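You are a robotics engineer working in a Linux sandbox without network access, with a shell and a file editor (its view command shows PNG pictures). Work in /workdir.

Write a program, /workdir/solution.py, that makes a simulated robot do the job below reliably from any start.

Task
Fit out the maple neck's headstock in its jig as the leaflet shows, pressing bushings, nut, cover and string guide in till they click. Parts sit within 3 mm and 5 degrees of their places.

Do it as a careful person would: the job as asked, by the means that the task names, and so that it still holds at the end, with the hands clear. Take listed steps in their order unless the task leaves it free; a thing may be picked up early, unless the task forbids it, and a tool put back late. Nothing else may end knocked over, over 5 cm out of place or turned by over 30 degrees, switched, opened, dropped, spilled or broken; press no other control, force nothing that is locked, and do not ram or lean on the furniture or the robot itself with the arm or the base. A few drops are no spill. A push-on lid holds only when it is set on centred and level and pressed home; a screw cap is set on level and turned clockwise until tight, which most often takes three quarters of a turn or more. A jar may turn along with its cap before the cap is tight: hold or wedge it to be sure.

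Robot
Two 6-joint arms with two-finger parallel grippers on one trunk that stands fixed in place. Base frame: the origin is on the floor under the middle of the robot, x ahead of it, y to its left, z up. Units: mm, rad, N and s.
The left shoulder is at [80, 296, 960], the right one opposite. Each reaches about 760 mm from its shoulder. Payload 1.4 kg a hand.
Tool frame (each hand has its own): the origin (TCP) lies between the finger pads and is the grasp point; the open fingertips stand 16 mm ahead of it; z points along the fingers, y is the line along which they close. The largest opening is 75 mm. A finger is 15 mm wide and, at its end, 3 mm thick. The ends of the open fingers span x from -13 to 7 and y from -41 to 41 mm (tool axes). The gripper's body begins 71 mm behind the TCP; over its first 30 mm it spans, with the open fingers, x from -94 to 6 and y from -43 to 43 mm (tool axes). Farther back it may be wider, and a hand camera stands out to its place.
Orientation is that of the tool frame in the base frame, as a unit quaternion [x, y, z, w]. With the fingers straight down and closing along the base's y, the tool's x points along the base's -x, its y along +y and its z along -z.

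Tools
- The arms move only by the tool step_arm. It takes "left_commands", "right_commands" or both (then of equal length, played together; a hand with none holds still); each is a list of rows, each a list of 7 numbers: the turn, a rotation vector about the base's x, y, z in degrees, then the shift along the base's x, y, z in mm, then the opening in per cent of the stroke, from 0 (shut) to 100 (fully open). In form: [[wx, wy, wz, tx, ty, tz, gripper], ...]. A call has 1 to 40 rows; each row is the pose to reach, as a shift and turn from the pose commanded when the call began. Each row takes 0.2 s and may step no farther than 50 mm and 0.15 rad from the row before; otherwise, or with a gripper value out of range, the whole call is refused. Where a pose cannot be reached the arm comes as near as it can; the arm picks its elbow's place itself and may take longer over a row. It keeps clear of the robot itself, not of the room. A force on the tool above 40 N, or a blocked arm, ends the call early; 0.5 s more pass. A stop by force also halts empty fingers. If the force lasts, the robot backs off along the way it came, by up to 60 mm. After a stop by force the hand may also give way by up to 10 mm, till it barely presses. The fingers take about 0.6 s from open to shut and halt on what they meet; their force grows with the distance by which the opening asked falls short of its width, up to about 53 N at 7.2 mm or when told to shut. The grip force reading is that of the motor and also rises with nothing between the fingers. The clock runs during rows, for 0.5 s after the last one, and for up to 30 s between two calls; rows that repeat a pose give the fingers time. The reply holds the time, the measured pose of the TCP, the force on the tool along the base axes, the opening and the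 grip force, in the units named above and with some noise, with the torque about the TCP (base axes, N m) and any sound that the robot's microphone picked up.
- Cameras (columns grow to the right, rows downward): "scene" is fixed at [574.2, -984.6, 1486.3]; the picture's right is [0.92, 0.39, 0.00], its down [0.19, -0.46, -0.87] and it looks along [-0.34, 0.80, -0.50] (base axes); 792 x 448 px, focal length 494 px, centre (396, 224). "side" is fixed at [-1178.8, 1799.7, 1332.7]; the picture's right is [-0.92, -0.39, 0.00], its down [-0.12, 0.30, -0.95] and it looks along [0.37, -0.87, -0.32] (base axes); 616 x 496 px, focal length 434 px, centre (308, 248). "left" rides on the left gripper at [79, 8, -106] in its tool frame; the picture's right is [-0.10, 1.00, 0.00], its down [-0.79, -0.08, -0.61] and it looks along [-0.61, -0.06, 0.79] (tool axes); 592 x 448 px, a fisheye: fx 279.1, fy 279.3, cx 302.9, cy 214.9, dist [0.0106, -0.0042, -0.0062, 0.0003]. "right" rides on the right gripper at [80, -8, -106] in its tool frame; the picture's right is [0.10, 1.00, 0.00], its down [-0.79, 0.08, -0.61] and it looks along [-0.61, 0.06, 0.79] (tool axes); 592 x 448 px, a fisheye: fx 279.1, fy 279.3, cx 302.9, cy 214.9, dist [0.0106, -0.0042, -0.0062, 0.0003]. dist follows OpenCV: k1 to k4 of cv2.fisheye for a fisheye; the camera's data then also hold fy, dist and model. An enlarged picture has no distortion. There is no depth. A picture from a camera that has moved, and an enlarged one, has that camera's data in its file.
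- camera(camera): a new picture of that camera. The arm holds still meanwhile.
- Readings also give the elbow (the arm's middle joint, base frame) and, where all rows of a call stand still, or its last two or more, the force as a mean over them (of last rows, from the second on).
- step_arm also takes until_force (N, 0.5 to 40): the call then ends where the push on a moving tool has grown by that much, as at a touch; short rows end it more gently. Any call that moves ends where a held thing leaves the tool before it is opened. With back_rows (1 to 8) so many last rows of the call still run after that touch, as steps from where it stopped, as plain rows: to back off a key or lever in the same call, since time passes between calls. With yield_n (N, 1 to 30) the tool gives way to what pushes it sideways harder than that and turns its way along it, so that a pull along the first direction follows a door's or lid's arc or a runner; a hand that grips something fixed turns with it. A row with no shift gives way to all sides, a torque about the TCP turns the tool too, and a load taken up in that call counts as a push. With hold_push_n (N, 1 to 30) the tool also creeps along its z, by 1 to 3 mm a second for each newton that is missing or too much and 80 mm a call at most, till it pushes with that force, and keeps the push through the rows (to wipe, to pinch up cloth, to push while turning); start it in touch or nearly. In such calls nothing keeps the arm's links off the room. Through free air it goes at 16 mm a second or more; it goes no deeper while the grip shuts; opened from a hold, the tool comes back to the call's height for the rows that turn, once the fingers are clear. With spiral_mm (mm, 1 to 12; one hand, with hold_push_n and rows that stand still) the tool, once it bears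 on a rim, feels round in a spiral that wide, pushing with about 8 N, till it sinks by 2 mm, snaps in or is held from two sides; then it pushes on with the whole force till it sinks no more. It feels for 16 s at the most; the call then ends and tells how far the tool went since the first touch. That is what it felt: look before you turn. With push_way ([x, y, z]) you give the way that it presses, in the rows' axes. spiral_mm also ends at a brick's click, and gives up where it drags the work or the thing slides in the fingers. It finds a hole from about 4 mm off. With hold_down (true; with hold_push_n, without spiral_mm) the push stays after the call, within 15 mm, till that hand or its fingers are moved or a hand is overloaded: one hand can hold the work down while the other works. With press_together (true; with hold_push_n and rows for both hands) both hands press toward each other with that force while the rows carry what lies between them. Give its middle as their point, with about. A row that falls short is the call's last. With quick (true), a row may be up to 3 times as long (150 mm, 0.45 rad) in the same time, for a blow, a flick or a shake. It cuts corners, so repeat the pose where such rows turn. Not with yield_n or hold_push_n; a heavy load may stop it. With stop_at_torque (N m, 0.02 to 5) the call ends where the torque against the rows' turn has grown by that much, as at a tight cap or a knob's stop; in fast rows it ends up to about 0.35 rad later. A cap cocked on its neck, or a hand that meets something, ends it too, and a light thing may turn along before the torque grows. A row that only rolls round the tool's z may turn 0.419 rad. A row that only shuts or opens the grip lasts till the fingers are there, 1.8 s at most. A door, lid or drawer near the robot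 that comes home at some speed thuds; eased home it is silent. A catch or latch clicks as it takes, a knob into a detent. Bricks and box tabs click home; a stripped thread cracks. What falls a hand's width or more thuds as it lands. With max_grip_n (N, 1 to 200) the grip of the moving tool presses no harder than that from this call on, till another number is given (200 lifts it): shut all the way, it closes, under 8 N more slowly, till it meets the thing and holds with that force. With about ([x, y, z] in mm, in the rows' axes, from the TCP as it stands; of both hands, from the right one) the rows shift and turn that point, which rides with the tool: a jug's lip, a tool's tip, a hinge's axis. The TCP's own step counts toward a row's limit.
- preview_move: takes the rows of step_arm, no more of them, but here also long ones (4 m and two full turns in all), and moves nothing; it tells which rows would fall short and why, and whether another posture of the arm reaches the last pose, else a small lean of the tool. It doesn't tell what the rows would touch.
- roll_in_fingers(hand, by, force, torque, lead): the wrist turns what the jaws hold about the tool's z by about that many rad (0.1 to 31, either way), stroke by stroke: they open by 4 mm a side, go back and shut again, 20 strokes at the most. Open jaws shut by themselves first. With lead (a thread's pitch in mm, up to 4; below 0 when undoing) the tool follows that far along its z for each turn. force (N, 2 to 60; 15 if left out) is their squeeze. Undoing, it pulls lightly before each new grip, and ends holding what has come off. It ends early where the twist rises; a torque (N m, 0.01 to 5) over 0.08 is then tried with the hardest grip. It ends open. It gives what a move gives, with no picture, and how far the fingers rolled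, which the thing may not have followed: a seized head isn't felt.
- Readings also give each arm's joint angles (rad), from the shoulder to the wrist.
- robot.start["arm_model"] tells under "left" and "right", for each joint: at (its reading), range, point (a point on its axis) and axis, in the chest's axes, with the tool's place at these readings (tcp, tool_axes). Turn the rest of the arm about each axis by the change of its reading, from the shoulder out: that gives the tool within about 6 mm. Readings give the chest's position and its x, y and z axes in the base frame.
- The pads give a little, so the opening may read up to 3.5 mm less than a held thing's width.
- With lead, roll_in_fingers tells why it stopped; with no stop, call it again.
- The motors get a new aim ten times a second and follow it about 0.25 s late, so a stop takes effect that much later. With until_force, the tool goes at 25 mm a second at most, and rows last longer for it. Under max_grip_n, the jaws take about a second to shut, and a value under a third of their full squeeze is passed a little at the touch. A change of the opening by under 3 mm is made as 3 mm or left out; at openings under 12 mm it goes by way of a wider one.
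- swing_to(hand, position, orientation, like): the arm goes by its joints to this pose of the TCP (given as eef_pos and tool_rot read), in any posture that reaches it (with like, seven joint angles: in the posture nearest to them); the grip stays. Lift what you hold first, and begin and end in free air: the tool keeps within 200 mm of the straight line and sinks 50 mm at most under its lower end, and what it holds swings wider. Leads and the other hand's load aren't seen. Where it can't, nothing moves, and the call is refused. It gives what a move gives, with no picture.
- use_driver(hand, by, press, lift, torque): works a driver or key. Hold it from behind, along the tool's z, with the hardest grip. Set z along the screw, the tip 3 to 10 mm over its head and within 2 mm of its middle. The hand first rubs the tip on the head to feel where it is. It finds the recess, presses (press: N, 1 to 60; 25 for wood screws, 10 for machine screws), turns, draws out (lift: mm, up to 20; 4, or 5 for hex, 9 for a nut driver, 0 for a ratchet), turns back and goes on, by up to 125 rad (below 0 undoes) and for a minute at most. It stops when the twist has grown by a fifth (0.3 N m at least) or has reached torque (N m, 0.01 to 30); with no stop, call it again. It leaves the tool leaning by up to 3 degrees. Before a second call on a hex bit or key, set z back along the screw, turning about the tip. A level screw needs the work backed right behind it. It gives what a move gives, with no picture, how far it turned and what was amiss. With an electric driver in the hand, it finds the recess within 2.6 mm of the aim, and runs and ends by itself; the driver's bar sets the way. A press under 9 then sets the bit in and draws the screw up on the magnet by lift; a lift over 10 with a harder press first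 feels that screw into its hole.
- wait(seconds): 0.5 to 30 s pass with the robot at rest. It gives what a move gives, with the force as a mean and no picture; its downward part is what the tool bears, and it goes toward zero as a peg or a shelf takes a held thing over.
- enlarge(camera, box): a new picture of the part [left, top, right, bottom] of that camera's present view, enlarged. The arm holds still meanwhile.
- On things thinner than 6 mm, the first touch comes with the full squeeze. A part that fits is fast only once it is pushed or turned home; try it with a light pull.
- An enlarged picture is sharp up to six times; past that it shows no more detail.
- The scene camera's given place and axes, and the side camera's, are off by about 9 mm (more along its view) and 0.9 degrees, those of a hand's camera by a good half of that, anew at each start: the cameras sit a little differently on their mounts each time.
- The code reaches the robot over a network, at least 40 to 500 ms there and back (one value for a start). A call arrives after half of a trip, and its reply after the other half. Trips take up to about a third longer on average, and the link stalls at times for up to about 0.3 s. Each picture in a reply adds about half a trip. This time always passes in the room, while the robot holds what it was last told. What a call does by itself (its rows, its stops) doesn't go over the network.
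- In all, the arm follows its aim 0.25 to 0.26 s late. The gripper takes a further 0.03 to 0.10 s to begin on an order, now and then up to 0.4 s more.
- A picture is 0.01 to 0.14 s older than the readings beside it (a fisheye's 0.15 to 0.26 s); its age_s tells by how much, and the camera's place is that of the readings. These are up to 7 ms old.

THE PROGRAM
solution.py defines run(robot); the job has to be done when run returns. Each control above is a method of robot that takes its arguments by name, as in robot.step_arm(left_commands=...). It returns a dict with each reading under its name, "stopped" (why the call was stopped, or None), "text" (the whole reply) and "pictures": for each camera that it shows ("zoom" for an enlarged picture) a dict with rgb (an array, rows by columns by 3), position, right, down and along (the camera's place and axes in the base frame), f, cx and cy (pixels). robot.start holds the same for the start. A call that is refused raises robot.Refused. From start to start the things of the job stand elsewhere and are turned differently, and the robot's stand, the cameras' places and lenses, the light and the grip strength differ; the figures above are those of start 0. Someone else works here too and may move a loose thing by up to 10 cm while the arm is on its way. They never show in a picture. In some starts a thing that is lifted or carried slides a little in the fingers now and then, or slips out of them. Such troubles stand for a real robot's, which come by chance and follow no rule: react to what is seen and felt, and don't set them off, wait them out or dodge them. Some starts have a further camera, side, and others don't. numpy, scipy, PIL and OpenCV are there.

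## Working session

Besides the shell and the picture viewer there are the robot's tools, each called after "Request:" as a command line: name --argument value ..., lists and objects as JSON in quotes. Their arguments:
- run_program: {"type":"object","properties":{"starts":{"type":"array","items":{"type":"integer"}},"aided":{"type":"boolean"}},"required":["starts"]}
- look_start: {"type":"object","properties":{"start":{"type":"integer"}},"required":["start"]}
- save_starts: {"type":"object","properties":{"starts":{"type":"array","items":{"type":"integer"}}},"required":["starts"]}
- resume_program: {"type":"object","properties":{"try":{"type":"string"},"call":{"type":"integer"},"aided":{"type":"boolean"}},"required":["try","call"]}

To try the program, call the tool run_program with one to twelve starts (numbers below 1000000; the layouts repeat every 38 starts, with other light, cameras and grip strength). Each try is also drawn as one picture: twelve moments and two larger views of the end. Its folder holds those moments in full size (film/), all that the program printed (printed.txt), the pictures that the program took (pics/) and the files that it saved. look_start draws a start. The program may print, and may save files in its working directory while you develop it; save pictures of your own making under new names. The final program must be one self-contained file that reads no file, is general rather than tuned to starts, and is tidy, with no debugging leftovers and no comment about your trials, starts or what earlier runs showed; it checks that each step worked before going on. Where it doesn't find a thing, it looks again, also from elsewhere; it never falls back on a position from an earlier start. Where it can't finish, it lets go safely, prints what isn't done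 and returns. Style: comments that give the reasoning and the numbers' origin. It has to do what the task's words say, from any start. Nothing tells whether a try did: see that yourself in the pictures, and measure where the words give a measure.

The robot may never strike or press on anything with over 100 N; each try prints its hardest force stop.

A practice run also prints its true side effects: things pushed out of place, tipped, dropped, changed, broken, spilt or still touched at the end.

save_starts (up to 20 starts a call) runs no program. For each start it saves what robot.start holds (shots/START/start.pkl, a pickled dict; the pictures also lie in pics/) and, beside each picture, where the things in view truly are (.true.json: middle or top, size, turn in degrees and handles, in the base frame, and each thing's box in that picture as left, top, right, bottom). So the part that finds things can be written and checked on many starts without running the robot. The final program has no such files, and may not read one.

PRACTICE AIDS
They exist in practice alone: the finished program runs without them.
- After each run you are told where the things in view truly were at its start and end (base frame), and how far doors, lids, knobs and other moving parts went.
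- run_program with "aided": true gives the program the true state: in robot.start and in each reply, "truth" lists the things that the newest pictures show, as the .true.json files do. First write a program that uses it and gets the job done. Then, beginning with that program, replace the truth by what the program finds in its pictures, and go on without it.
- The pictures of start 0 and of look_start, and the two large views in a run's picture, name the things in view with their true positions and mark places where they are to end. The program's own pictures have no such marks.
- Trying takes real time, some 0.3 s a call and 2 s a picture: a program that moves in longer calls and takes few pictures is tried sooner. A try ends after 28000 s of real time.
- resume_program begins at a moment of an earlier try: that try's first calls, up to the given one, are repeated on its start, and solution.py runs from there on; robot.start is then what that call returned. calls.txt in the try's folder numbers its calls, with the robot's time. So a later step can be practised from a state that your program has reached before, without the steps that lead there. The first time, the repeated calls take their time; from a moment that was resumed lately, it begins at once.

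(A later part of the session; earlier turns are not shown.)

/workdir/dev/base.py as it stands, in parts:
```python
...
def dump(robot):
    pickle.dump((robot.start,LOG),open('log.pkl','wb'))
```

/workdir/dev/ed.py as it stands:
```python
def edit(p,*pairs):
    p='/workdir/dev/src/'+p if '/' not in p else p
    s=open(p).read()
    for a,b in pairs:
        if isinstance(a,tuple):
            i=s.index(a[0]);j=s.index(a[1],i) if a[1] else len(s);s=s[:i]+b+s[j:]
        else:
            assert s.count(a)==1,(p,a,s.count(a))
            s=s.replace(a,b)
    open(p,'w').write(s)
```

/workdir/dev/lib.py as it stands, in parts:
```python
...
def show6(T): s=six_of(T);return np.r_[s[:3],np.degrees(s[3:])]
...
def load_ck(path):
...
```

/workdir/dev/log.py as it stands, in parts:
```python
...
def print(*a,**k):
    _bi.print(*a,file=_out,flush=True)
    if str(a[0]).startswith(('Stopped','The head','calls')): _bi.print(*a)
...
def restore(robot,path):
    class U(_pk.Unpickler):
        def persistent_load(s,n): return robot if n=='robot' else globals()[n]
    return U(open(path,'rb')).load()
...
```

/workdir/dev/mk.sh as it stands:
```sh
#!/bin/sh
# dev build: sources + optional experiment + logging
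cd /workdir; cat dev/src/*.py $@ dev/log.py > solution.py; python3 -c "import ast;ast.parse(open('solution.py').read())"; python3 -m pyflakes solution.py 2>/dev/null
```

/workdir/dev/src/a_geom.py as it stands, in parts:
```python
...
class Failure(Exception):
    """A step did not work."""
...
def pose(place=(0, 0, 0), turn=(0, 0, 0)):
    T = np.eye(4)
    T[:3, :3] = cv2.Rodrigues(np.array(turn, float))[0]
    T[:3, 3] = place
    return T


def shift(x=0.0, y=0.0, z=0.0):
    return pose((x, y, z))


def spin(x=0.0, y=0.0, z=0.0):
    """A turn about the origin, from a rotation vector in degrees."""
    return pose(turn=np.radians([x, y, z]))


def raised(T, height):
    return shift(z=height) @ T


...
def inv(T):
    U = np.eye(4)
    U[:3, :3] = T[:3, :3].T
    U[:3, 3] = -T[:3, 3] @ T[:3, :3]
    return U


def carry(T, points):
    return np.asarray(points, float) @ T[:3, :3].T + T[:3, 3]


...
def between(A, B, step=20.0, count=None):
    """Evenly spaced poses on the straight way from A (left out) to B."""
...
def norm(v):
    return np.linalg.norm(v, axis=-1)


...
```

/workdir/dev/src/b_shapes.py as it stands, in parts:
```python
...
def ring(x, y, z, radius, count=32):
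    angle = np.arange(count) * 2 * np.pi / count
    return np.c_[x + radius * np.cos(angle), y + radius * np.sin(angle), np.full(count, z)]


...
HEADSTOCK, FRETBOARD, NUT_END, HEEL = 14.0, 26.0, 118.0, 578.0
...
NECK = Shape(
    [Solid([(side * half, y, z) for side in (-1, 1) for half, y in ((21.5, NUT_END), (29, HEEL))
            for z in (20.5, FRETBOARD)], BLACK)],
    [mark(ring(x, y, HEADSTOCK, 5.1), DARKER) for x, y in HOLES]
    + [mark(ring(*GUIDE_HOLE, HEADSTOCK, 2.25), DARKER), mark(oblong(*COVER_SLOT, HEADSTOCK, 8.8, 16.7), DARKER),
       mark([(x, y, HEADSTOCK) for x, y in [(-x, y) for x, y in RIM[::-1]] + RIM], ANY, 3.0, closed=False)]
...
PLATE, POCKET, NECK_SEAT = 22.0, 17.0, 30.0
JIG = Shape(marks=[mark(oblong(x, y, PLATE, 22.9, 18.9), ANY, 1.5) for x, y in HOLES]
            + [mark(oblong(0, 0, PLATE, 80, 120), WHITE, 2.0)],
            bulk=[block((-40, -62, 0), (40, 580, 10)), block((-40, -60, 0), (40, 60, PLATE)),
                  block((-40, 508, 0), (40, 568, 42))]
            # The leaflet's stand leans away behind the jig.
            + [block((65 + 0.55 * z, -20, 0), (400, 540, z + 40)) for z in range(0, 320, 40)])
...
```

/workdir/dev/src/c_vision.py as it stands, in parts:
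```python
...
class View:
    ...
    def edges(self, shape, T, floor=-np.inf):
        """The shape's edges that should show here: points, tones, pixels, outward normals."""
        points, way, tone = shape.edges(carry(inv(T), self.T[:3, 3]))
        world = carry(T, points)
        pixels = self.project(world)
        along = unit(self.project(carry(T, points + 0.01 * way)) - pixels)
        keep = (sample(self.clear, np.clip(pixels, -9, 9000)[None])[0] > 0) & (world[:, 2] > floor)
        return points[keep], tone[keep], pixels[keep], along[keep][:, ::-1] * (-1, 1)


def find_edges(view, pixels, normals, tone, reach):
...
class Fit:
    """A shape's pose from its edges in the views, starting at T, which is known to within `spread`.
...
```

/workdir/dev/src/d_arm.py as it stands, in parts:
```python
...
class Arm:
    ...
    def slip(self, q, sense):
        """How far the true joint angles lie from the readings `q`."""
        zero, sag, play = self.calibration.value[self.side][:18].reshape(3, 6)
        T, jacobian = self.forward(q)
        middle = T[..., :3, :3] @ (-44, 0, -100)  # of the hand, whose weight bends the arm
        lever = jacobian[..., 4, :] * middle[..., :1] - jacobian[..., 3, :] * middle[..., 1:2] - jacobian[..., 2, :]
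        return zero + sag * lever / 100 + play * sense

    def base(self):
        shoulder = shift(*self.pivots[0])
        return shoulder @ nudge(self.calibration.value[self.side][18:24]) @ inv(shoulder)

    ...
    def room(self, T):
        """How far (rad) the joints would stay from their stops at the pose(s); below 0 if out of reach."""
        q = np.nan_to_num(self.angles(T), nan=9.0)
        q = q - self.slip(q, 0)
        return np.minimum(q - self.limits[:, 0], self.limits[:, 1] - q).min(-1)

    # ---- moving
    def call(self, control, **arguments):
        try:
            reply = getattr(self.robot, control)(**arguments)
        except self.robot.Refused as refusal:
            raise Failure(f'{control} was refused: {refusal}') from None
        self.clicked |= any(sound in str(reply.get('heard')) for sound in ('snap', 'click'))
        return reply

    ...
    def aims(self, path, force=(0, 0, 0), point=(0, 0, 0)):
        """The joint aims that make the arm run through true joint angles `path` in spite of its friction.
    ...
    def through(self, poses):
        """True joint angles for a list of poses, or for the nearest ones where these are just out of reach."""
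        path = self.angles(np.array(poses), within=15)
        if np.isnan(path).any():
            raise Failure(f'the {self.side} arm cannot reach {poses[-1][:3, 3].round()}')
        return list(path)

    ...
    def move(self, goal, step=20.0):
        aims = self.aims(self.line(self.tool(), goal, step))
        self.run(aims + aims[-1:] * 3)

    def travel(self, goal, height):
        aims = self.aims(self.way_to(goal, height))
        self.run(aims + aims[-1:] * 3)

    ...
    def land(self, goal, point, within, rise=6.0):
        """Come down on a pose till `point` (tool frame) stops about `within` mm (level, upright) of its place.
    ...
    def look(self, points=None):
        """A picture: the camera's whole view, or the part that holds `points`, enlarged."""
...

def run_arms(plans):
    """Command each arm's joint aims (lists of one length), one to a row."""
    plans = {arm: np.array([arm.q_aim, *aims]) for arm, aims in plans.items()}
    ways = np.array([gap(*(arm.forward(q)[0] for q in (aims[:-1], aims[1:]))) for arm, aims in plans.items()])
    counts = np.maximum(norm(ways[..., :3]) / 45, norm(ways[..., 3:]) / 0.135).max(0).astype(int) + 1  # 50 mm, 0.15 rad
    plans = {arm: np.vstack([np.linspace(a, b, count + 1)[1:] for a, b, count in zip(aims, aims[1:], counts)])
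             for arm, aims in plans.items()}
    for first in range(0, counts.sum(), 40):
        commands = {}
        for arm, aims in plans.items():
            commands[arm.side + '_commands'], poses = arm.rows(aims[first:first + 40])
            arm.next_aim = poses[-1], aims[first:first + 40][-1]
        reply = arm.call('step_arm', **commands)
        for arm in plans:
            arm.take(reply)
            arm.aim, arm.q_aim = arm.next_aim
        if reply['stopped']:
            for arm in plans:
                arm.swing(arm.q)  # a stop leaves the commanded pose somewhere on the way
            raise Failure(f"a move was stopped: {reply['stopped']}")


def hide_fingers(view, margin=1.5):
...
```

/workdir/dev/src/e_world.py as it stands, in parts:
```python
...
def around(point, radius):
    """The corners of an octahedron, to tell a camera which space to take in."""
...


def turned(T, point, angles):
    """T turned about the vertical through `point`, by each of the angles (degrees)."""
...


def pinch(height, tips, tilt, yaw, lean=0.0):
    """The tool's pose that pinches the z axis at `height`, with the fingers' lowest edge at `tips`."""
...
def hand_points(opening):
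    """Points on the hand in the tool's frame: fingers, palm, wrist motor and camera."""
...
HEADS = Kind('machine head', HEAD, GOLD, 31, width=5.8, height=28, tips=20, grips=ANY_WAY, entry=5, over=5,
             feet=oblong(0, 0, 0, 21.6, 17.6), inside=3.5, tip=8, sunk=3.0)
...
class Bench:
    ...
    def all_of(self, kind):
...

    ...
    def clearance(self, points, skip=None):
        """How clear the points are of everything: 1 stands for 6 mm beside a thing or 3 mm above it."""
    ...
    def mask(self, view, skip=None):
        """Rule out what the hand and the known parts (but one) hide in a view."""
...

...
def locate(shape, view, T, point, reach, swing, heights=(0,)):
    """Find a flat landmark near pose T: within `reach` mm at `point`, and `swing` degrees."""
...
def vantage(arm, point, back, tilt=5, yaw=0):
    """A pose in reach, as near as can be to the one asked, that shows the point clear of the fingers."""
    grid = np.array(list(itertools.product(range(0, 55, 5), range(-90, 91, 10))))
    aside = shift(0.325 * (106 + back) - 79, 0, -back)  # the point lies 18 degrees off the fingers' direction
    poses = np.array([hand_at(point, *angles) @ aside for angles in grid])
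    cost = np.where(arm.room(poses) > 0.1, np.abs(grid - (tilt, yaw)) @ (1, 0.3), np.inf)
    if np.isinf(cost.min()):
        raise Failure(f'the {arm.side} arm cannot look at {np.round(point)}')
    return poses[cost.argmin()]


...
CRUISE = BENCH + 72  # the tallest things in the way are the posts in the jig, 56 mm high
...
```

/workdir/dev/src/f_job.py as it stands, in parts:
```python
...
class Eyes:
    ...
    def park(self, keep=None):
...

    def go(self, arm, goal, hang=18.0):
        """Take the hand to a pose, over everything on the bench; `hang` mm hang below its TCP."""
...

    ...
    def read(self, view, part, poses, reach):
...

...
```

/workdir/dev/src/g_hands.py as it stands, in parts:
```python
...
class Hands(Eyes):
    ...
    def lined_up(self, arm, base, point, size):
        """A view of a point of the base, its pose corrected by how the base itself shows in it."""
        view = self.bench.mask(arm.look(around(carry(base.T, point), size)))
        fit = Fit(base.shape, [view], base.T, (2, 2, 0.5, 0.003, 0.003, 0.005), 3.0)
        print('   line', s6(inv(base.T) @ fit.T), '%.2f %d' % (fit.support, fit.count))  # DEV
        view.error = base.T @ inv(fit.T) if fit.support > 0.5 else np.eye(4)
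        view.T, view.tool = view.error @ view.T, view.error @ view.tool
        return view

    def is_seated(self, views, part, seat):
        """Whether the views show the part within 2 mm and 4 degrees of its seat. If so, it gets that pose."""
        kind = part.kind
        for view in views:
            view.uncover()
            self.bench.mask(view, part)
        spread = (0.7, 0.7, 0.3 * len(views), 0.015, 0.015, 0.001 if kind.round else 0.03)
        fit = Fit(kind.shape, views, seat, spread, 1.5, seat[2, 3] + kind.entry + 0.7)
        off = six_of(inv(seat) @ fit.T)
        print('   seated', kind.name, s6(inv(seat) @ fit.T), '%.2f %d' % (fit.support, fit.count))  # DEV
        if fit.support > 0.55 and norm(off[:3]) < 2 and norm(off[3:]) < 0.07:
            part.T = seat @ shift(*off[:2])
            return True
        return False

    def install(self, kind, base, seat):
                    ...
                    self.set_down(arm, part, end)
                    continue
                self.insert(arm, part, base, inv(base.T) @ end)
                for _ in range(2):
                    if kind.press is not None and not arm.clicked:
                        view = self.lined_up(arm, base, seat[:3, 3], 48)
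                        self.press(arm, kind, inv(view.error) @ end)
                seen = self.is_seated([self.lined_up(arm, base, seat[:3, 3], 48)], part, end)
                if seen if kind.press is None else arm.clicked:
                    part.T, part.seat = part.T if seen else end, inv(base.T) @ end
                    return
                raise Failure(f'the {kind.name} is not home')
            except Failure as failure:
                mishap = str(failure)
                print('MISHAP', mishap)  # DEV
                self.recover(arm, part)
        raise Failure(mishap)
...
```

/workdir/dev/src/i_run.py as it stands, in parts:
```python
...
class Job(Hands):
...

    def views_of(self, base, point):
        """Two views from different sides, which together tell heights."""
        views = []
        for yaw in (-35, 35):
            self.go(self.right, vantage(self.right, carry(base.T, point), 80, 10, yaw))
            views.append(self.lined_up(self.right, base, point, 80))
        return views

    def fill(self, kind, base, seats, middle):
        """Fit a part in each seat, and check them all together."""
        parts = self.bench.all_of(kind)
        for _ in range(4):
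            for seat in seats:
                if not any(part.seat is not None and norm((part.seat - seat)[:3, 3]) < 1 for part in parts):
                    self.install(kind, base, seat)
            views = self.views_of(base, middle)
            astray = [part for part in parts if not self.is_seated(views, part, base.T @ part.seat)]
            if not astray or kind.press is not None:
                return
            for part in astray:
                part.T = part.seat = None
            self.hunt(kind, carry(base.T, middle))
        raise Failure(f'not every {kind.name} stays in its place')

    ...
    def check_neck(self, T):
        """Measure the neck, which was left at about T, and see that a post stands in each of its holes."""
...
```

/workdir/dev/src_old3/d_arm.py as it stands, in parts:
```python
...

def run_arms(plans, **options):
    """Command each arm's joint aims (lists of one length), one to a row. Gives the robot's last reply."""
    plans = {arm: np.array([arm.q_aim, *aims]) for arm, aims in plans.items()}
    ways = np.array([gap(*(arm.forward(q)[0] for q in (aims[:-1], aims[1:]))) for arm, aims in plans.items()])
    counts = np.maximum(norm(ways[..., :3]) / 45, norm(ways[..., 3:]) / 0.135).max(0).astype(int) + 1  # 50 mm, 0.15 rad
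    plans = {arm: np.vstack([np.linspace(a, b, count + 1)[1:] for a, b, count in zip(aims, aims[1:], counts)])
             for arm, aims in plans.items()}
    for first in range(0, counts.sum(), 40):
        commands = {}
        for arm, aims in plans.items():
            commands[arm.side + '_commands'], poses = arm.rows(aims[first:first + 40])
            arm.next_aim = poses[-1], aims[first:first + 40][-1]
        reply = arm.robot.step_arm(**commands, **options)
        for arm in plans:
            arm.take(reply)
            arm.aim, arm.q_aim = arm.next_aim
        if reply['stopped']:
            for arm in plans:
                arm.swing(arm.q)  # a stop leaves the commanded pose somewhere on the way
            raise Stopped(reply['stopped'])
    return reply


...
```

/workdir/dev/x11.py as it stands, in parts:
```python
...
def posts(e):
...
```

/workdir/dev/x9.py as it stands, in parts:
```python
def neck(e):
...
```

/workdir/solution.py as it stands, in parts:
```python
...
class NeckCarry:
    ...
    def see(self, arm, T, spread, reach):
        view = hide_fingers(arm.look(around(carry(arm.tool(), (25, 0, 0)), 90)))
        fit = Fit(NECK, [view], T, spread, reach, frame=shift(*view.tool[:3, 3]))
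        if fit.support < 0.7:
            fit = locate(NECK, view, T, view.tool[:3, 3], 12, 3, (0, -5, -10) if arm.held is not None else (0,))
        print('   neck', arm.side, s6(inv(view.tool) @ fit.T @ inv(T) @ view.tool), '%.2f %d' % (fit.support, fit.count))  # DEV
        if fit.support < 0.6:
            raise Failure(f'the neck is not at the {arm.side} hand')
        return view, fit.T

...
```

View /workdir/start0/pics/000_scene.png

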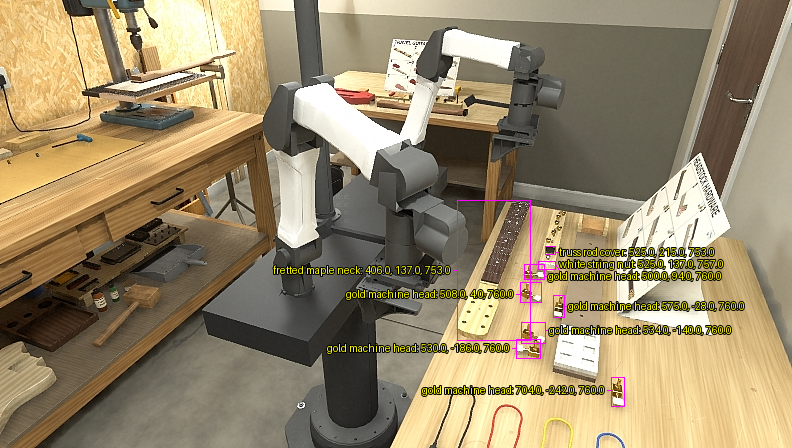

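```bash
cd /workdir; cp -r dev/src dev/src_old4; cat > /tmp/e1.py <<'EOF'
exec(open('/workdir/dev/ed.py').read())
edit('d_arm.py',
("""        q = q - self.slip(q, 0)
        return np.minimum(q - self.limits[:, 0], self.limits[:, 1] - q).min(-1)""",
"""        q = q - self.slip(q, 0)
        # With the elbow under 0.5 rad the hand lies several mm off its reading, so that counts as a stop.
        return np.minimum(np.minimum(q - self.limits[:, 0], self.limits[:, 1] - q).min(-1), q[..., 2] - 0.5)"""),
("def run_arms(plans):","def run_arms(plans, **options):"),
("arm.call('step_arm', **commands)","arm.call('step_arm', **commands, **options)"),
)
edit('c_vision.py',
("""(world[:, 2] > floor)
        return""","""(world[:, 2] > floor)
        distance = norm(world - self.T[:3, 3])
        keep &= distance < 2.5 * distance[keep].min(initial=np.inf)  # the far ones of a slanting view blur together
        return"""))
edit('e_world.py',("arm.room(poses) > 0.1,","arm.room(poses) > 0.15,"))
edit('g_hands.py',
("""        print('   line', s6""","""        if fit.support < 0.6:
            fit = max(fit, locate(base.shape, view, base.T, carry(base.T, point), 12, 0), key=lambda other: other.support)
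        print('   line', s6"""),
("""    def is_seated(self""",'''    def views_of(self, base, point):
        """Two views from different sides, which together tell heights."""
        views = []
        for yaw in (-35, 35):
            self.go(self.right, vantage(self.right, carry(base.T, point), 80, 10, yaw))
            views.append(self.lined_up(self.right, base, point, 80))
        return views

    def is_seated(self'''),
("""                if seen if kind.press is None else arm.clicked:""","""                if kind.press is None and not seen:
                    seen = self.is_seated(self.views_of(base, seat[:3, 3]), part, end)
                if seen if kind.press is None else arm.clicked:"""),
)
edit('i_run.py',(("    def views_of(self","    def fill(self"),""))
EOF
python3 /tmp/e1.py
cat > dev/src/h_neck.py <<'EOF'

# --------------------------------------------------------------------------- carrying the neck

POSTS = POCKET + HEADS.top - NECK_SEAT  # how far above its seat the neck meets the posts
CRADLE_END = 568.0  # along the neck: on this edge of the cradle it turns while its head is up


def neck_width(y):
    return np.interp(y, (NUT_END, HEEL), (43, 58))


def neck_grip(bench, arm, places, side, ends):
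    """The best grip (tool pose in the neck's frame) across the neck, at one of the places along it.

    It must serve at all the `ends` of the move. A far jig is reached only with the fingers slanting
    outward: leaning as far as the bench lets them, and tilted along the neck and skewed.
    """
    grid = np.array(list(itertools.product(places, range(-10, 41, 5), (0, 5, 10), range(0, 19, 2))))
    opening = neck_width(places[0]) + 18
    grips = np.array([shift(y=y) @ pinch(20, max(8, 3 + opening / 2 * np.sin(np.radians(lean))), tilt, side * (90 - skew), -side * lean)
                      for y, tilt, skew, lean in grid])
    tools = np.array([T @ grips for T in ends])
    room = arm.room(tools).min(0)
    points = hand_points(opening) @ np.swapaxes(tools[..., :3, :3], -1, -2) + tools[..., None, :3, 3]
    clear = bench.clearance(points, bench.neck).min((0, 2))
    cost = (3 * np.maximum(0, 1 - room / 0.2) ** 2 + 3 * np.maximum(0, 1 - clear) ** 2
            + (((grid - (places[0], 0, 0, 0)) / (150, 50, 14, 14)) ** 2).sum(1))
    if room[cost.argmin()] < -0.2:
        raise Failure(f'the {arm.side} arm has no grip on the neck')
    print('neck grip', arm.side, grid[cost.argmin()], '%.2f room %.2f clear %.2f' % (cost.min(), room[cost.argmin()], clear[cost.argmin()]))  # DEV
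    return grips[cost.argmin()]


class NeckCarry:
    """Both hands take the neck to the jig and lay its heel in the cradle. Then the right one lowers the headstock."""

    WEIGHT = 5.0  # N, from how far the arms sink under it
    SQUEEZE = 15  # N: under the full squeeze it rolls in leaning fingers
    HIGH = POSTS + 24  # two arms that hold one thing keep their height only to some 10 mm

    def __init__(self, eyes):
        self.eyes, self.bench, self.arms = eyes, eyes.bench, eyes.arms
        self.right, self.left = self.arms
        self.start, self.seat = self.bench.neck.T, raised(self.bench.jig.T, NECK_SEAT)
        self.seat[:2, 3] = np.mean([carry(head.T, (0, 0, 30)) for head in self.bench.all_of(HEADS)], 0)[:2]
        ends = self.start, self.seat, self.over(self.HIGH), self.over(self.HIGH, self.HIGH)
        self.grips = {self.right: neck_grip(self.bench, self.right, (135, 120, 160), 1, ends),
                      self.left: neck_grip(self.bench, self.left, (470, 440, 400), -1, ends)}
        self.bias = {arm: np.zeros(3) for arm in self.arms}  # what each hand's aim has been found to need

    def over(self, head, heel=0.0, back=0.0):
        """The neck's pose with its headstock and its heel so high over their seats, drawn `back` mm out of the cradle."""
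        return self.seat @ shift(0, -back, head) @ spin(x=np.degrees((heel - head) / CRADLE_END))

    def opening(self, arm):
        return neck_width(self.grips[arm][1, 3]) + 18

    def holders(self):
        return [arm for arm in self.arms if arm.held is not None]

    def rehearse(self):
        """Where the posts seem to the right arm when it is bent as it will be with the neck, which will hide them."""
        arm, jig = self.right, self.bench.jig
        arm.opening = self.opening(arm)
        self.eyes.go(arm, turned(self.over(POSTS + 15) @ self.grips[arm], arm.pivots[0], [-9])[0])
        middle = carry(jig.T, (0, 0, PLATE))
        fit = locate(JIG, self.bench.mask(arm.look(around(middle, 75))), jig.T, middle, 14, 1.5)
        print('   rehearse', s6(inv(jig.T) @ fit.T), '%.2f %d' % (fit.support, fit.count))  # DEV
        tips = self.over(POSTS)[:3, 3]
        return carry(fit.T @ inv(jig.T), tips) - tips if fit.support > 0.6 else np.zeros(3)

    def see(self, arm, T, spread):
        view = hide_fingers(arm.look(around(carry(arm.tool(), (25, 0, 0)), 90)))
        fit = Fit(NECK, [view], T, spread, 3.0, frame=shift(*view.tool[:3, 3]))
        if fit.support < 0.7:
            fit = max(fit, locate(NECK, view, T, view.tool[:3, 3], 12, 3, (0, -5, -10)), key=lambda other: other.support)
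        print('   neck', arm.side, s6(shift(*-view.tool[:3, 3]) @ fit.T @ inv(T) @ shift(*view.tool[:3, 3])), '%.2f %d' % (fit.support, fit.count), 'w %.1f' % arm.width)  # DEV
        if fit.support < 0.55:
            raise Failure(f'the neck is not at the {arm.side} hand')
        return fit.T

    def regard(self, arm):
        """See how the neck sits in a hand. Gives its pose."""
        T = self.see(arm, arm.tool() @ arm.held, (2, 2, 2, 0.04, 0.05, 0.02))
        arm.held = inv(arm.tool()) @ T
        print('      at', s6(inv(self.seat) @ T), 'elbow %.2f' % arm.q[2])  # DEV
        return T

    def take(self, T):
        """Grip the neck, which lies at T, with the hands that are free."""
        free = [arm for arm in self.arms if arm.held is None]
        self.eyes.busy, seen = list(self.arms), {}
        for arm in free:
            arm.opening = self.opening(arm)
            arm.travel(raised(T @ self.grips[arm], 40), max(CRUISE + 30, T[2, 3] + 60))
        for arm in free:
            seen[arm] = self.see(arm, T, (2, 2, 1, 0.005, 0.005, 0.01))
            arm.land(seen[arm] @ self.grips[arm], (0, 0, 0), (1.5, 1.2))
        for arm in free:
            arm.opening, arm.held = 0, inv(arm.tool()) @ seen[arm]
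        run_arms({arm: [arm.q_aim] * 6 for arm in free}, max_grip_n=self.SQUEEZE)
        for arm in self.arms:
            self.regard(arm)
            arm.load = self.WEIGHT / 2

    def goal(self, arm, T):
        """The hand's pose that has the neck at T. How it has turned in the fingers is left to the cradle to put right."""
        tool = T @ self.grips[arm]
        tool[:3, 3] = (T @ inv(arm.held))[:3, 3] + self.bias[arm]
        return tool

    def bring(self, way, step):
        """Carry the neck through a list of poses."""
        plans = {arm: [arm.tool()] for arm in self.holders()}
        for T in way:
            count = max(len(between(poses[-1], self.goal(arm, T), step)) for arm, poses in plans.items())
            for arm, poses in plans.items():
                poses += between(poses[-1], self.goal(arm, T), count=count)
        run_arms({arm: arm.aims(arm.through(poses[1:] + poses[-1:] * 2)) for arm, poses in plans.items()})
        if any(arm.width < 30 for arm in plans):
            raise Failure('a hand has lost the neck')

    def heel_miss(self):
        return carry(self.seat, (0, CRADLE_END, 0)) - carry(self.regard(self.left), (0, CRADLE_END, 0))

    def set_heel(self):
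        """Lay the heel between the cradle's cheeks, which stand 12 mm high and leave it 2.7 mm on each side."""
        left = self.left
        for aside in (0, 3, -3, 6, -6, 9, -9):
            left.load = self.WEIGHT / 2
            for count in range(1, 7):
                self.bring([self.over(self.HIGH, 32, 10)] * 2 + [self.over(self.HIGH, 20, 10)], 5)
                miss = self.heel_miss() + (aside, 0, 20)
                print('   heel', miss, self.bias[left])  # DEV
                if abs(miss[0]) < 0.8 + 0.3 * count:
                    break
                self.bias[left] += miss * (0.7, 0, 0.5)
            self.bring([self.over(self.HIGH, 6, 10)], 4)
            left.load = 0
            self.bring([self.over(self.HIGH, -2, 10)], 4)
            miss = self.heel_miss()
            print('   heel down', miss)  # DEV
            if miss[2] > -6:
                return
        raise Failure('the heel does not go into the cradle')

    def hover(self, offset, height, within, rise, back):
        """Come down to `height` over the seat, again and again, till the holes are about `within` mm of the posts."""
        arm = self.right
        for count in range(1, 13):
            self.bring([self.over(height + rise, 0, back)] * 2 + [self.over(height + rise), self.over(height)], 4)
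            miss = (self.over(height) - self.regard(arm))[:3, 3] + offset
            print('   miss', height, miss, self.bias[arm])  # DEV
            if max(norm(miss[:2]) / within, abs(miss[2]) / 2.5) < 0.9 + 0.1 * count:
                return
            self.bias[arm] = np.clip(self.bias[arm] + miss * (0.78, 1, 0.78) / min(0.7 + 0.5 * count, 3), -14, 14)

    def lower_head(self, offset):
        """Lower the headstock over the posts, which the holes clear by 2.2 mm."""
        arm = self.right
        arm.load, offset = 0.65 * self.WEIGHT, offset + (0, 0, 1.5)  # the links bend under it, unread
        self.bias[arm] = self.bias[arm] + offset + (0, 0, 4)
        for aside in [np.zeros(3)] * 2 + list(ring(0, 0, 0, 2.5, 6)[[0, 3, 1, 4, 2, 5]]):
            self.hover(offset + aside, POSTS + 5, 1.1, 9, 14)
            self.bring([self.over(POSTS - 11)], 3)
            miss = (self.over(POSTS - 11) - self.regard(arm))[:3, 3] + offset
            print('   entry', miss)  # DEV
            if miss[2] > -5.5:
                break
            self.bring([self.over(POSTS + 14)], 4)
        else:
            raise Failure('the posts do not enter the holes')
        self.bias[arm][0] += 0.6 * miss[0]
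        self.bring([self.over(4)], 3)
        arm.load = 0
        self.bring([self.over(0)], 3)
        miss = (self.seat - self.regard(arm))[:3, 3] + offset
        print('   down', miss)  # DEV
        if miss[2] < -5:
            raise Failure('the neck does not come down in the jig')

    def release(self, arms):
        for arm in arms:
            arm.opening, arm.load, arm.held = self.opening(arm), 0, None
        run_arms({arm: [arm.q] * 2 for arm in arms}, max_grip_n=200)
        for arm in arms:
            arm.move(raised(arm.tool(), 50), 10)

    def run(self):
        """Gives the neck's pose in the jig, where it lies free of the hands."""
        offset = self.rehearse()
        self.take(self.start)
        self.bring([raised(self.start, 15)], 5)
        self.bring([raised(self.start, NECK_SEAT + self.HIGH)] * 2, 15)
        for arm in self.arms:
            self.regard(arm)
        self.bring([self.over(self.HIGH, self.HIGH, 10)], 20)
        self.bias[self.right][2] += 0.6 * (self.over(self.HIGH) - self.regard(self.right))[2, 3]
        self.set_heel()
        self.release([self.left])
        self.eyes.park(self.right)
        self.lower_head(offset)
        self.release([self.right])
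        return self.seat
EOF
cat > /tmp/t1.py <<'EOF'
exec(open('/workdir/dev/lib.py').read())
def s6(T): return show6(T)
for s in (0,2,3,6,1,4,7,8):
    job=load_ck('/workdir/runs/036_start%d/ck_2.pkl'%s)
    t=time.time();print(s,job.bench.jig.T[:2,3]);c=NeckCarry(job);print('   %.1f s'%(time.time()-t))
EOF
python3 /tmp/t1.py
```

```text
0 [ 613.18 -143.62]
neck grip right [120  40   5  16] 2.10 room 0.25 clear 0.93
neck grip left [470   0   0  10] 0.51 room 0.26 clear 1.00
   2.2 s
2 [ 630.28 -236.65]
neck grip right [120  35   5  14] 1.65 room 0.18 clear 0.97
neck grip left [470  10   0  12] 0.78 room 0.20 clear 1.02
   2.0 s
3 [ 616.16 -249.73]
neck grip right [135  40   5  10] 1.28 room 0.20 clear 1.07
neck grip left [470  10   0  12] 0.78 room 0.20 clear 1.09
   1.9 s
6 [ 620.94 -204.79]
neck grip right [120  40   5  12] 1.67 room 0.15 clear 1.07
neck grip left [470  15   0  12] 0.89 room 0.17 clear 1.10
   2.0 s
1 [ 565.37 -301.22]
neck grip right [120  10   0   4] 0.13 room 0.21 clear 2.07
neck grip left [470  15   0   2] 0.11 room 0.20 clear 2.41
   2.1 s
4 [ 571.76 -216.01]
neck grip right [120  30   0   6] 0.55 room 0.25 clear 1.68
neck grip left [470  10   0   4] 0.16 room 0.18 clear 2.00
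   2.4 s
7 [ 583.94 -248.88]
neck grip right [120  30   0   6] 0.55 room 0.20 clear 1.71
neck grip left [470  10   0   4] 0.12 room 0.21 clear 2.00
   2.1 s
8 [ 460.71 -304.51]
neck grip right [135   0   0   0] 0.00 room 0.53 clear 2.88
neck grip left [470   0   0   0] 0.00 room 0.54 clear 2.93
   1.7 s
```

```bash
cd /workdir; sed -i 's/(135, 120, 160)/(135, 128, 160)/' dev/src/h_neck.py
cat > dev/index.py <<'EOF'
# index of checkpoints: robot time at the checkpoint's call -> file
import glob,re,pickle,json,sys,os
idx=json.load(open('/workdir/dev/ck.json')) if os.path.exists('/workdir/dev/ck.json') else {}
for d in sorted(sum([glob.glob('/workdir/runs/%s*'%a) for a in sys.argv[1:]],[])):
    L=pickle.load(open(d+'/log.pkl','rb'))
    for k,n in re.findall(r'== checkpoint (\w+) call (\d+)',open(d+'/dev.txt').read()):
        n=int(n);m=n
        while 'right_eef_pos' not in L['calls'][m-1][2]: m-=1
        r=L['calls'][m-1][2];idx['%s/ck_%s.pkl'%(d,k)]=list(r['right_eef_pos'])+list(r['left_eef_pos'])+list(L['start']['right_eef_pos'])
        print(os.path.basename(d),k,n,m,end='; ')
    print()
json.dump(idx,open('/workdir/dev/ck.json','w'))
EOF
python3 dev/index.py 036
cat > dev/xres.py <<'EOF'

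def resumed(robot):
    import json
    idx=json.load(open('/workdir/dev/ck.json'));s=robot.start
    if 'right_eef_pos' not in s: s=robot.wait(seconds=0.5)
    me=np.r_[s['right_eef_pos'],s['left_eef_pos']]
    path=min(idx,key=lambda p:norm(np.array(idx[p][:6])-me));print('restore',path,norm(np.array(idx[path][:6])-me))
    return restore(robot,path)
EOF
cat > dev/x40.py <<'EOF'

def run(robot):
    job=resumed(robot)
    try:
        c=NeckCarry(job);T=c.run();job.check_neck(T)
    except Failure as f: print('Stopped',f)
EOF
sh dev/mk.sh dev/xres.py dev/x40.py; head -3 runs/036_start0/calls.txt; sed -n 204,208p runs/036_start0/calls.txt | cut -c1-150
```

```text
036_start0 1 87 85; 036_start0 2 206 205; 
036_start1 1 78 71; 036_start1 2 193 192; 036_start1 3 291 290; 036_start1 4 582 581; 036_start1 5 625 624; 036_start1 6 662 661; 036_start1 7 685 684; 
036_start2 1 171 169; 036_start2 2 302 301; 
036_start3 1 78 71; 036_start3 2 341 340; 
036_start4 1 78 71; 036_start4 2 201 200; 036_start4 3 512 511; 036_start4 4 844 843; 
036_start6 1 78 71; 036_start6 2 269 268; 
036_start7 1 78 71; 036_start7 2 195 194; 
036_start8 1 78 71; 036_start8 2 192 191; 036_start8 3 238 237; 036_start8 4 496 495; 036_start8 5 532 531; 036_start8 6 569 568; 036_start8 7 604 603; 
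1 0.8 s swing_to
2 1.9 s swing_to
3 5.2 s step_arm
204 356.4 s enlarge
205 360.3 s step_arm
206 360.4 s enlarge
207 366.3 s step_arm
208 371.5 s step_arm
```

Request:
resume_program --try "036_start0" --call 206 --aided true

```text
start 0: the program ran to its end; ended at 455 s after 60 calls; force stops 0; side effects: hs neck is still touched; picture: runs/037_start0/film.png
truly, at the start (base frame, mm): fretted maple neck middle [406.0, 137.0, 753.0], turned -90.0 degrees; gold machine head middle [500.0, 94.0, 760.0], turned -75.0 degrees; gold machine head middle [508.0, 4.0, 760.0], turned -113.0 degrees; gold machine head middle [575.0, -28.0, 760.0], turned 179.0 degrees; gold machine head middle [534.0, -140.0, 760.0], turned -105.0 degrees; gold machine head middle [704.0, -242.0, 760.0], turned -175.0 degrees; gold machine head middle [530.0, -186.0, 760.0], turned 97.0 degrees; gold bushing middle [537.0, 444.0, 757.0], turned -85.0 degrees; gold bushing middle [525.0, 413.0, 757.0], turned -90.0 degrees; gold bushing middle [525.0, 376.0, 757.0], turned -90.0 degrees; gold bushing middle [535.0, 343.0, 757.0], turned -84.0 degrees; gold bushing middle [523.0, 311.0, 757.0], turned -77.0 degrees; gold bushing middle [514.0, 262.0, 757.0], turned -92.0 degrees; truss rod cover middle [525.0, 215.0, 753.0], turned -90.0 degrees; silver string guide middle [525.0, 173.0, 753.0], turned -90.0 degrees; white string nut middle [525.0, 137.0, 757.0], turned -90.0 degrees
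truly, at the end (base frame, mm): fretted maple neck middle [624.0, 104.0, 792.0], turned -90.0 degrees; gold machine head middle [659.0, -153.0, 777.0], turned -90.0 degrees; gold machine head middle [659.0, -190.0, 777.0], turned -90.0 degrees; gold machine head middle [591.0, -152.0, 777.0], turned 90.0 degrees; gold machine head middle [659.0, -115.0, 777.0], turned -90.0 degrees; gold machine head middle [591.0, -191.0, 777.0], turned 91.0 degrees; gold machine head middle [591.0, -114.0, 777.0], turned 90.0 degrees; gold bushing middle [537.0, 444.0, 757.0], turned -85.0 degrees; gold bushing middle [525.0, 413.0, 757.0], turned -90.0 degrees; gold bushing middle [523.0, 311.0, 757.0], turned -77.0 degrees; gold bushing middle [514.0, 262.0, 757.0], turned -92.0 degrees; truss rod cover middle [525.0, 215.0, 753.0], turned -90.0 degrees; silver string guide middle [525.0, 173.0, 753.0], turned -90.0 degrees; white string nut middle [525.0, 137.0, 757.0], turned -90.0 degrees; leaflet middle [794.0, 223.0, 873.0], turned -89.0 degrees; yellow lead middle [611.0, -395.0, 743.0]
Stopped the neck does not come down in the jig
calls 60 pics 25 real 62 s cpu 4 s
```

Request:
resume_program --try "036_start2" --call 302 --aided true

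```text
start 2: the program ran to its end; ended at 579 s after 59 calls; force stops 0; side effects: hs neck is still touched; picture: runs/038_start2/film.png
truly, at the start (base frame, mm): fretted maple neck middle [417.0, -57.0, 753.0], turned -92.0 degrees; gold machine head middle [565.0, 137.0, 760.0], turned 175.0 degrees; gold machine head middle [543.0, -101.0, 760.0], turned 167.0 degrees; gold machine head middle [512.0, -13.0, 760.0], turned -131.0 degrees; gold machine head middle [555.0, -394.0, 760.0], turned -144.0 degrees; gold machine head middle [543.0, -184.0, 760.0], turned 16.0 degrees; gold machine head middle [536.0, -269.0, 760.0], turned 109.0 degrees; gold bushing middle [511.0, 359.0, 757.0], turned -85.0 degrees; gold bushing middle [531.0, 308.0, 757.0], turned -77.0 degrees; gold bushing middle [526.0, 269.0, 757.0], turned -88.0 degrees; gold bushing middle [525.0, 239.0, 757.0], turned -90.0 degrees; gold bushing middle [535.0, 207.0, 757.0], turned -81.0 degrees; gold bushing middle [528.0, 157.0, 757.0], turned -87.0 degrees; truss rod cover middle [525.0, 115.0, 753.0], turned -90.0 degrees; silver string guide middle [525.0, 73.0, 753.0], turned -90.0 degrees; white string nut middle [525.0, 37.0, 757.0], turned -90.0 degrees
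truly, at the end (base frame, mm): fretted maple neck middle [631.0, 3.0, 793.0], turned -92.0 degrees; gold machine head middle [591.0, -291.0, 777.0], turned 90.0 degrees; gold machine head middle [591.0, -253.0, 777.0], turned 90.0 degrees; gold machine head middle [659.0, -253.0, 777.0], turned -90.0 degrees; gold machine head middle [659.0, -215.0, 777.0], turned -90.0 degrees; gold machine head middle [659.0, -291.0, 777.0], turned -90.0 degrees; gold machine head middle [591.0, -215.0, 777.0], turned 90.0 degrees; gold bushing middle [511.0, 359.0, 757.0], turned -85.0 degrees; gold bushing middle [531.0, 308.0, 757.0], turned -77.0 degrees; truss rod cover middle [525.0, 115.0, 753.0], turned -90.0 degrees; silver string guide middle [525.0, 73.0, 753.0], turned -90.0 degrees; white string nut middle [525.0, 37.0, 757.0], turned -90.0 degrees; leaflet middle [874.0, 20.0, 873.0], turned -85.0 degrees; yellow lead middle [611.0, -496.0, 743.0]; blue lead middle [696.0, -496.0, 743.0]; red lead middle [525.0, -496.0, 743.0]
Stopped the neck does not come down in the jig
calls 59 pics 23 real 65 s cpu 4 s
```

```bash
cd /workdir; cat runs/037_start0/dev.txt runs/038_start2/dev.txt | cut -c1-150
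```

```text
restore /workdir/runs/036_start0/ck_2.pkl 0.4472135954999834
neck grip right [128  40   5  16] 2.09 room 0.21 clear 0.93
neck grip left [470   0   0  10] 0.51 room 0.26 clear 1.00
   rehearse [0.52 0.55 0.16 0.06 0.09 0.11] 0.98 195
   neck right [ 0.37  0.42  0.57  0.16 -0.03  0.24] 0.94 162 w 61.1
   land 1 [-0.99  0.87  0.69] [0. 0. 0.]
   neck left [ 1.18  0.6  -0.47  0.25 -0.    0.12] 0.82 258 w 74.9
   land 3 [-0.42 -0.49  0.15] [0.96 0.61 1.03]
   neck right [ 1.49 -0.99  0.03 -0.2  -0.05  0.22] 1.00 148 w 47.3
      at [-217.35   35.3   -29.62    0.01   -0.08    0.25] elbow 2.12
   neck left [ 0.64  0.19 -0.3  -0.46 -0.26 -0.14] 0.88 187 w 56.7
      at [-214.87   35.25  -30.08   -0.      0.23    0.23] elbow 2.27
   neck right [-0.1   0.   -0.44  0.37 -1.03 -0.05] 1.00 148 w 46.8
      at [-217.88   34.87   50.62    0.16   -1.3     0.06] elbow 2.05
   neck left [-0.05 -0.05 -0.23  0.68 -0.36  0.13] 0.88 187 w 56.4
      at [-218.04   34.76   50.93    0.31   -1.03   -0.01] elbow 2.18
   neck right [-0.06 -0.11 -0.28  0.65 -0.67  0.02] 1.00 145 w 46.8
      at [ -3.29 -10.19  43.     0.21  -0.66   0.51] elbow 0.87
   neck left [-0.13  0.31 -0.16 -1.42 -0.89 -0.63] 0.88 185 w 56.4
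      at [-4.63 -9.2  51.48 -3.93 -1.84 -0.84] elbow 0.84
   heel [-4.5  10.51  7.28] [0. 0. 0.]
   neck left [-0.02 -0.07 -0.6   1.38 -0.87  0.33] 0.88 186 w 56.2
      at [ -3.13 -10.14  49.91  -2.78  -3.39  -0.59] elbow 0.87
   heel [-3.72 10.77 -2.6 ] [-3.15  0.    3.64]
   neck left [-0.02 -0.02 -0.28  0.48 -0.63  0.14] 0.89 186 w 56.2
      at [-3.17 -9.68 46.79 -2.18 -4.31 -0.4 ] elbow 0.90
   heel [-1.72 10.08 -5.33] [-5.75  0.    2.34]
   neck left [-0.06  0.12 -0.07 -0.51 -0.29 -0.25] 0.89 188 w 55.9
      at [ -4.21 -10.26  47.62  -2.81  -4.8   -0.64] elbow 0.91
   heel [-3.42 10.92 -0.06] [-6.96  0.   -0.32]
   neck left [-0.03 -0.13 -0.46  0.5  -0.71  0.38] 0.88 187 w 55.6
      at [ -2.93 -10.15  48.36  -2.19  -5.54  -0.21] elbow 0.92
   heel [-0.38 10.56 -6.79] [-9.35  0.   -0.35]
   neck left [-0.17 -0.17  0.19  0.92 -1.08  0.3 ] 0.89 188 w 55.6
      at [-3.1  -9.97 37.22 -2.92 -6.74 -0.22] elbow 0.97
   heel down [-0.92 10.69 -8.48]
   neck left [-0.05  0.07 -0.36 -0.29 -1.08 -0.15] 0.88 188 w 55.1
      at [ -4.82 -10.3   42.69  -1.71  -7.49  -0.32] elbow 0.94
   heel [ 3.38 10.56 -5.95] [-9.35  0.   -0.35]
   neck left [-0.04  0.11  0.05 -1.02 -0.35 -0.27] 0.88 186 w 55.1
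      at [ -5.56 -10.81  47.37  -3.02  -7.88  -0.7 ] elbow 0.92
   heel [-0.55 11.58  1.96] [-6.99  0.   -3.33]
   neck left [-0.02 -0.04  0.06  0.41 -0.06  0.1 ] 0.88 187 w 55.1
      at [-4.05 -9.12 38.91 -3.61 -8.12 -0.56] elbow 0.95
   heel down [-4.21 10.2  -3.62]
   neck right [-0.56  0.43 -4.1   0.59 -8.59 -1.31] 0.98 147 w 44.2
      at [-2.28 -1.12 33.42 -2.78 -9.4  -0.52] elbow 0.77
   miss 32.0 [2.87 1.67 0.25] [ 0.6   0.51 10.46]
   neck right [ 0.03  0.09 -0.35  0.3  -0.64  0.11] 0.95 150 w 44.2
      at [-2.08  0.07 32.58 -2.68 -9.63 -0.66] elbow 0.74
   miss 32.0 [2.68 0.48 1.09] [ 2.47  1.9  10.62]
   neck right [-0.05  0.25 -0.24 -0.41 -0.35 -0.18] 0.96 150 w 44.2
      at [  0.88   1.11  36.27  -3.03 -10.22  -0.3 ] elbow 0.70
   miss 32.0 [-0.25 -0.61 -2.61] [ 3.7   2.18 11.12]
   neck right [ 0.01  0.    0.04 -0.38  0.09  0.01] 0.99 145 w 44.2
      at [  1.51   1.59  23.83  -1.84 -10.29  -0.26] elbow 0.78
   entry [-0.88 -1.11 -6.17]
   neck right [ 0.05  0.33 -0.27  0.03 -0.47 -0.32] 1.00 145 w 44.2
      at [  1.88   1.44  39.9   -3.34 -10.81  -0.15] elbow 0.69
   miss 32.0 [-1.24 -0.96 -6.23] [ 3.7   2.18 11.12]
   neck right [-0.02  0.04 -0.23  0.42 -0.51  0.4 ] 0.95 152 w 44.2
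      at [  1.66  -0.    35.35  -2.84 -11.22  -0.19] elbow 0.72
   miss 32.0 [-1.06  0.48 -1.69] [2.89 1.38 7.07]
   neck right [-0.    0.06 -0.09  0.06 -0.17 -0.08] 0.95 152 w 44.2
      at [  1.61   1.1   17.68  -1.08 -11.49  -0.45] elbow 0.81
   entry [-0.99 -0.62 -0.02]
   neck right [ 0.04  0.05  0.11 -0.96  0.42 -0.09] 0.93 146 w 44.2
      at [  0.92   0.73  10.89  -0.62 -11.25  -0.47] elbow 0.87
   down [-0.29 -0.23 -9.23]
Stopped the neck does not come down in the jig
calls 60 pics 25 real 62 s cpu 4 s
restore /workdir/runs/036_start2/ck_2.pkl 0.31622776601681996
neck grip right [128  35   5  14] 1.74 room 0.16 clear 0.97
neck grip left [470  10   0  12] 0.78 room 0.20 clear 1.02
   rehearse [ 1.04 -0.18  0.    0.02 -0.03  0.04] 0.98 203
   neck right [ 0.94 -0.89  0.17  0.09 -0.05  0.06] 0.98 194 w 61.1
   land 3 [-0.91 -0.93 -0.27] [-0.49  1.22  0.7 ]
   neck left [ 1.07  0.03  0.17 -0.05  0.05  0.03] 0.92 286 w 72.5
   land 5 [-0.47  0.29  1.64] [ 0.14 -0.85  0.87]
   neck right [ 1.07  0.79  1.19  0.31 -0.54  0.29] 0.95 152 w 47.1
      at [-214.15  -57.88  -29.55    0.04   -0.04   -1.48] elbow 2.27
   neck left [ 0.51 -0.67 -0.08 -0.17  0.06  0.22] 0.92 181 w 57.0
      at [-214.13  -58.2   -28.24   -0.16    0.23   -1.56] elbow 2.08
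   neck right [-0.51  0.45 -2.52  1.24 -6.41 -1.63] 0.96 151 w 45.0
      at [-219.8   -58.24   46.73    0.82   -6.42   -2.97] elbow 2.19
   neck left [-0.19  0.56 -2.44  1.58 -4.56 -0.84] 0.90 181 w 55.8
      at [-218.59  -58.01   47.14    0.78   -6.16   -2.83] elbow 1.98
   neck right [-0.03  0.28 -0.49 -0.74 -1.07 -1.03] 0.95 151 w 44.6
      at [-5.32 -9.73 47.96 -0.03 -7.12 -1.57] elbow 0.72
   neck left [-0.15  0.21 -0.85 -0.2  -1.64 -0.34] 0.94 183 w 55.5
      at [ -3.81 -10.34  47.9   -2.17  -7.6   -1.29] elbow 0.78
   heel [-10.65  10.54  -7.33] [0. 0. 0.]
   neck left [ 0.03 -0.17 -0.2   0.14 -0.29  0.35] 0.91 184 w 55.5
      at [ -4.44 -10.67  46.58  -2.24  -8.42  -0.66] elbow 0.90
   heel [-4.02 11.01 -4.93] [-7.45  0.   -3.66]
   neck left [ 0.   -0.11 -0.25 -0.16 -0.65  0.44] 0.91 184 w 55.5
      at [ -4.36 -10.77  45.35  -2.42  -8.91  -0.42] elbow 0.92
   heel [-1.95 11.23 -1.81] [-10.27   0.    -6.13]
   neck left [ 0.01  0.   -0.28 -0.28 -0.78  0.17] 0.90 185 w 55.2
      at [ -2.89 -10.71  46.86  -2.78  -9.92  -0.22] elbow 0.94
   heel [-2.01 11.31  0.38] [-11.63   0.    -7.03]
   neck left [-0.04  0.08 -0.32 -0.99 -0.84 -0.06] 0.91 187 w 55.2
      at [ -2.76 -10.24  49.67  -3.63 -10.47   0.1 ] elbow 0.96
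   heel [ 0.13 11.38  6.15] [-13.04   0.    -6.84]
   neck left [-0.03 -0.08  0.37  1.19  0.33  0.26] 0.90 186 w 55.2
      at [ -2.32 -10.45  46.19  -4.17 -10.72  -0.06] elbow 0.99
   heel down [-2.53 11.87 -5.19]
   neck right [-0.19 -0.67 -0.27  1.7  -3.76  1.85] 0.84 148 w 44.6
      at [  1.47  -3.    34.19  -1.36 -11.25   0.  ] elbow 0.69
   miss 32.0 [-0.55  2.78 -0.69] [ 1.02 -0.17  7.33]
   neck right [ 0.56  0.48 -2.41 -0.91 -0.6  -0.46] 0.96 149 w 44.6
      at [  1.98   0.2   33.6   -2.57 -12.09  -0.29] elbow 0.69
   miss 32.0 [-0.96 -0.43 -0.1 ] [0.66 2.15 6.88]
   neck right [ 0.03  0.06 -0.01 -0.56  0.22 -0.19] 0.95 149 w 44.6
      at [  1.42   0.32  24.47  -1.65 -11.76  -0.34] elbow 0.74
   entry [-0.38 -0.53 -6.97]
   neck right [-0.03  0.31 -0.41  0.27 -0.8  -0.7 ] 0.95 149 w 44.0
      at [ -0.53   1.21  37.25  -2.99 -12.63  -0.65] elbow 0.70
   miss 32.0 [ 1.59 -1.36 -3.75] [0.66 2.15 6.88]
   neck right [-0.1   0.38 -0.36 -0.29 -0.48 -0.65] 0.95 151 w 43.7
      at [  0.94   1.18  39.76  -3.22 -13.43  -1.22] elbow 0.67
   miss 32.0 [ 0.12 -1.38 -6.26] [1.69 1.02 4.44]
   neck right [ 0.    0.2  -0.2   0.39 -0.3   0.16] 0.96 151 w 43.7
      at [  3.47  -0.89  37.42  -2.87 -13.98  -1.26] elbow 0.66
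   miss 32.0 [-2.47  0.61 -3.92] [1.75 0.2  1.57]
   neck right [-0.02  0.07 -0.1   0.27 -0.12 -0.13] 0.96 151 w 43.7
      at [  1.43  -0.38  34.37  -2.54 -13.83  -1.51] elbow 0.68
   miss 32.0 [-0.43  0.17 -0.87] [0.87 0.48 0.18]
   neck right [ 0.03  0.08 -0.04 -0.32  0.09 -0.22] 0.96 151 w 43.7
      at [  1.46   0.78  17.72  -0.87 -14.04  -1.85] elbow 0.77
   entry [-0.42 -0.99 -0.22]
   neck right [ 0.36 -0.12  1.85 -1.57  4.87  0.45] 0.93 152 w 44.3
      at [ 1.7   1.31 10.23 -0.16 -9.24 -1.75] elbow 0.81
   down [-0.63 -1.53 -8.73]
Stopped the neck does not come down in the jig
calls 59 pics 23 real 65 s cpu 4 s
```

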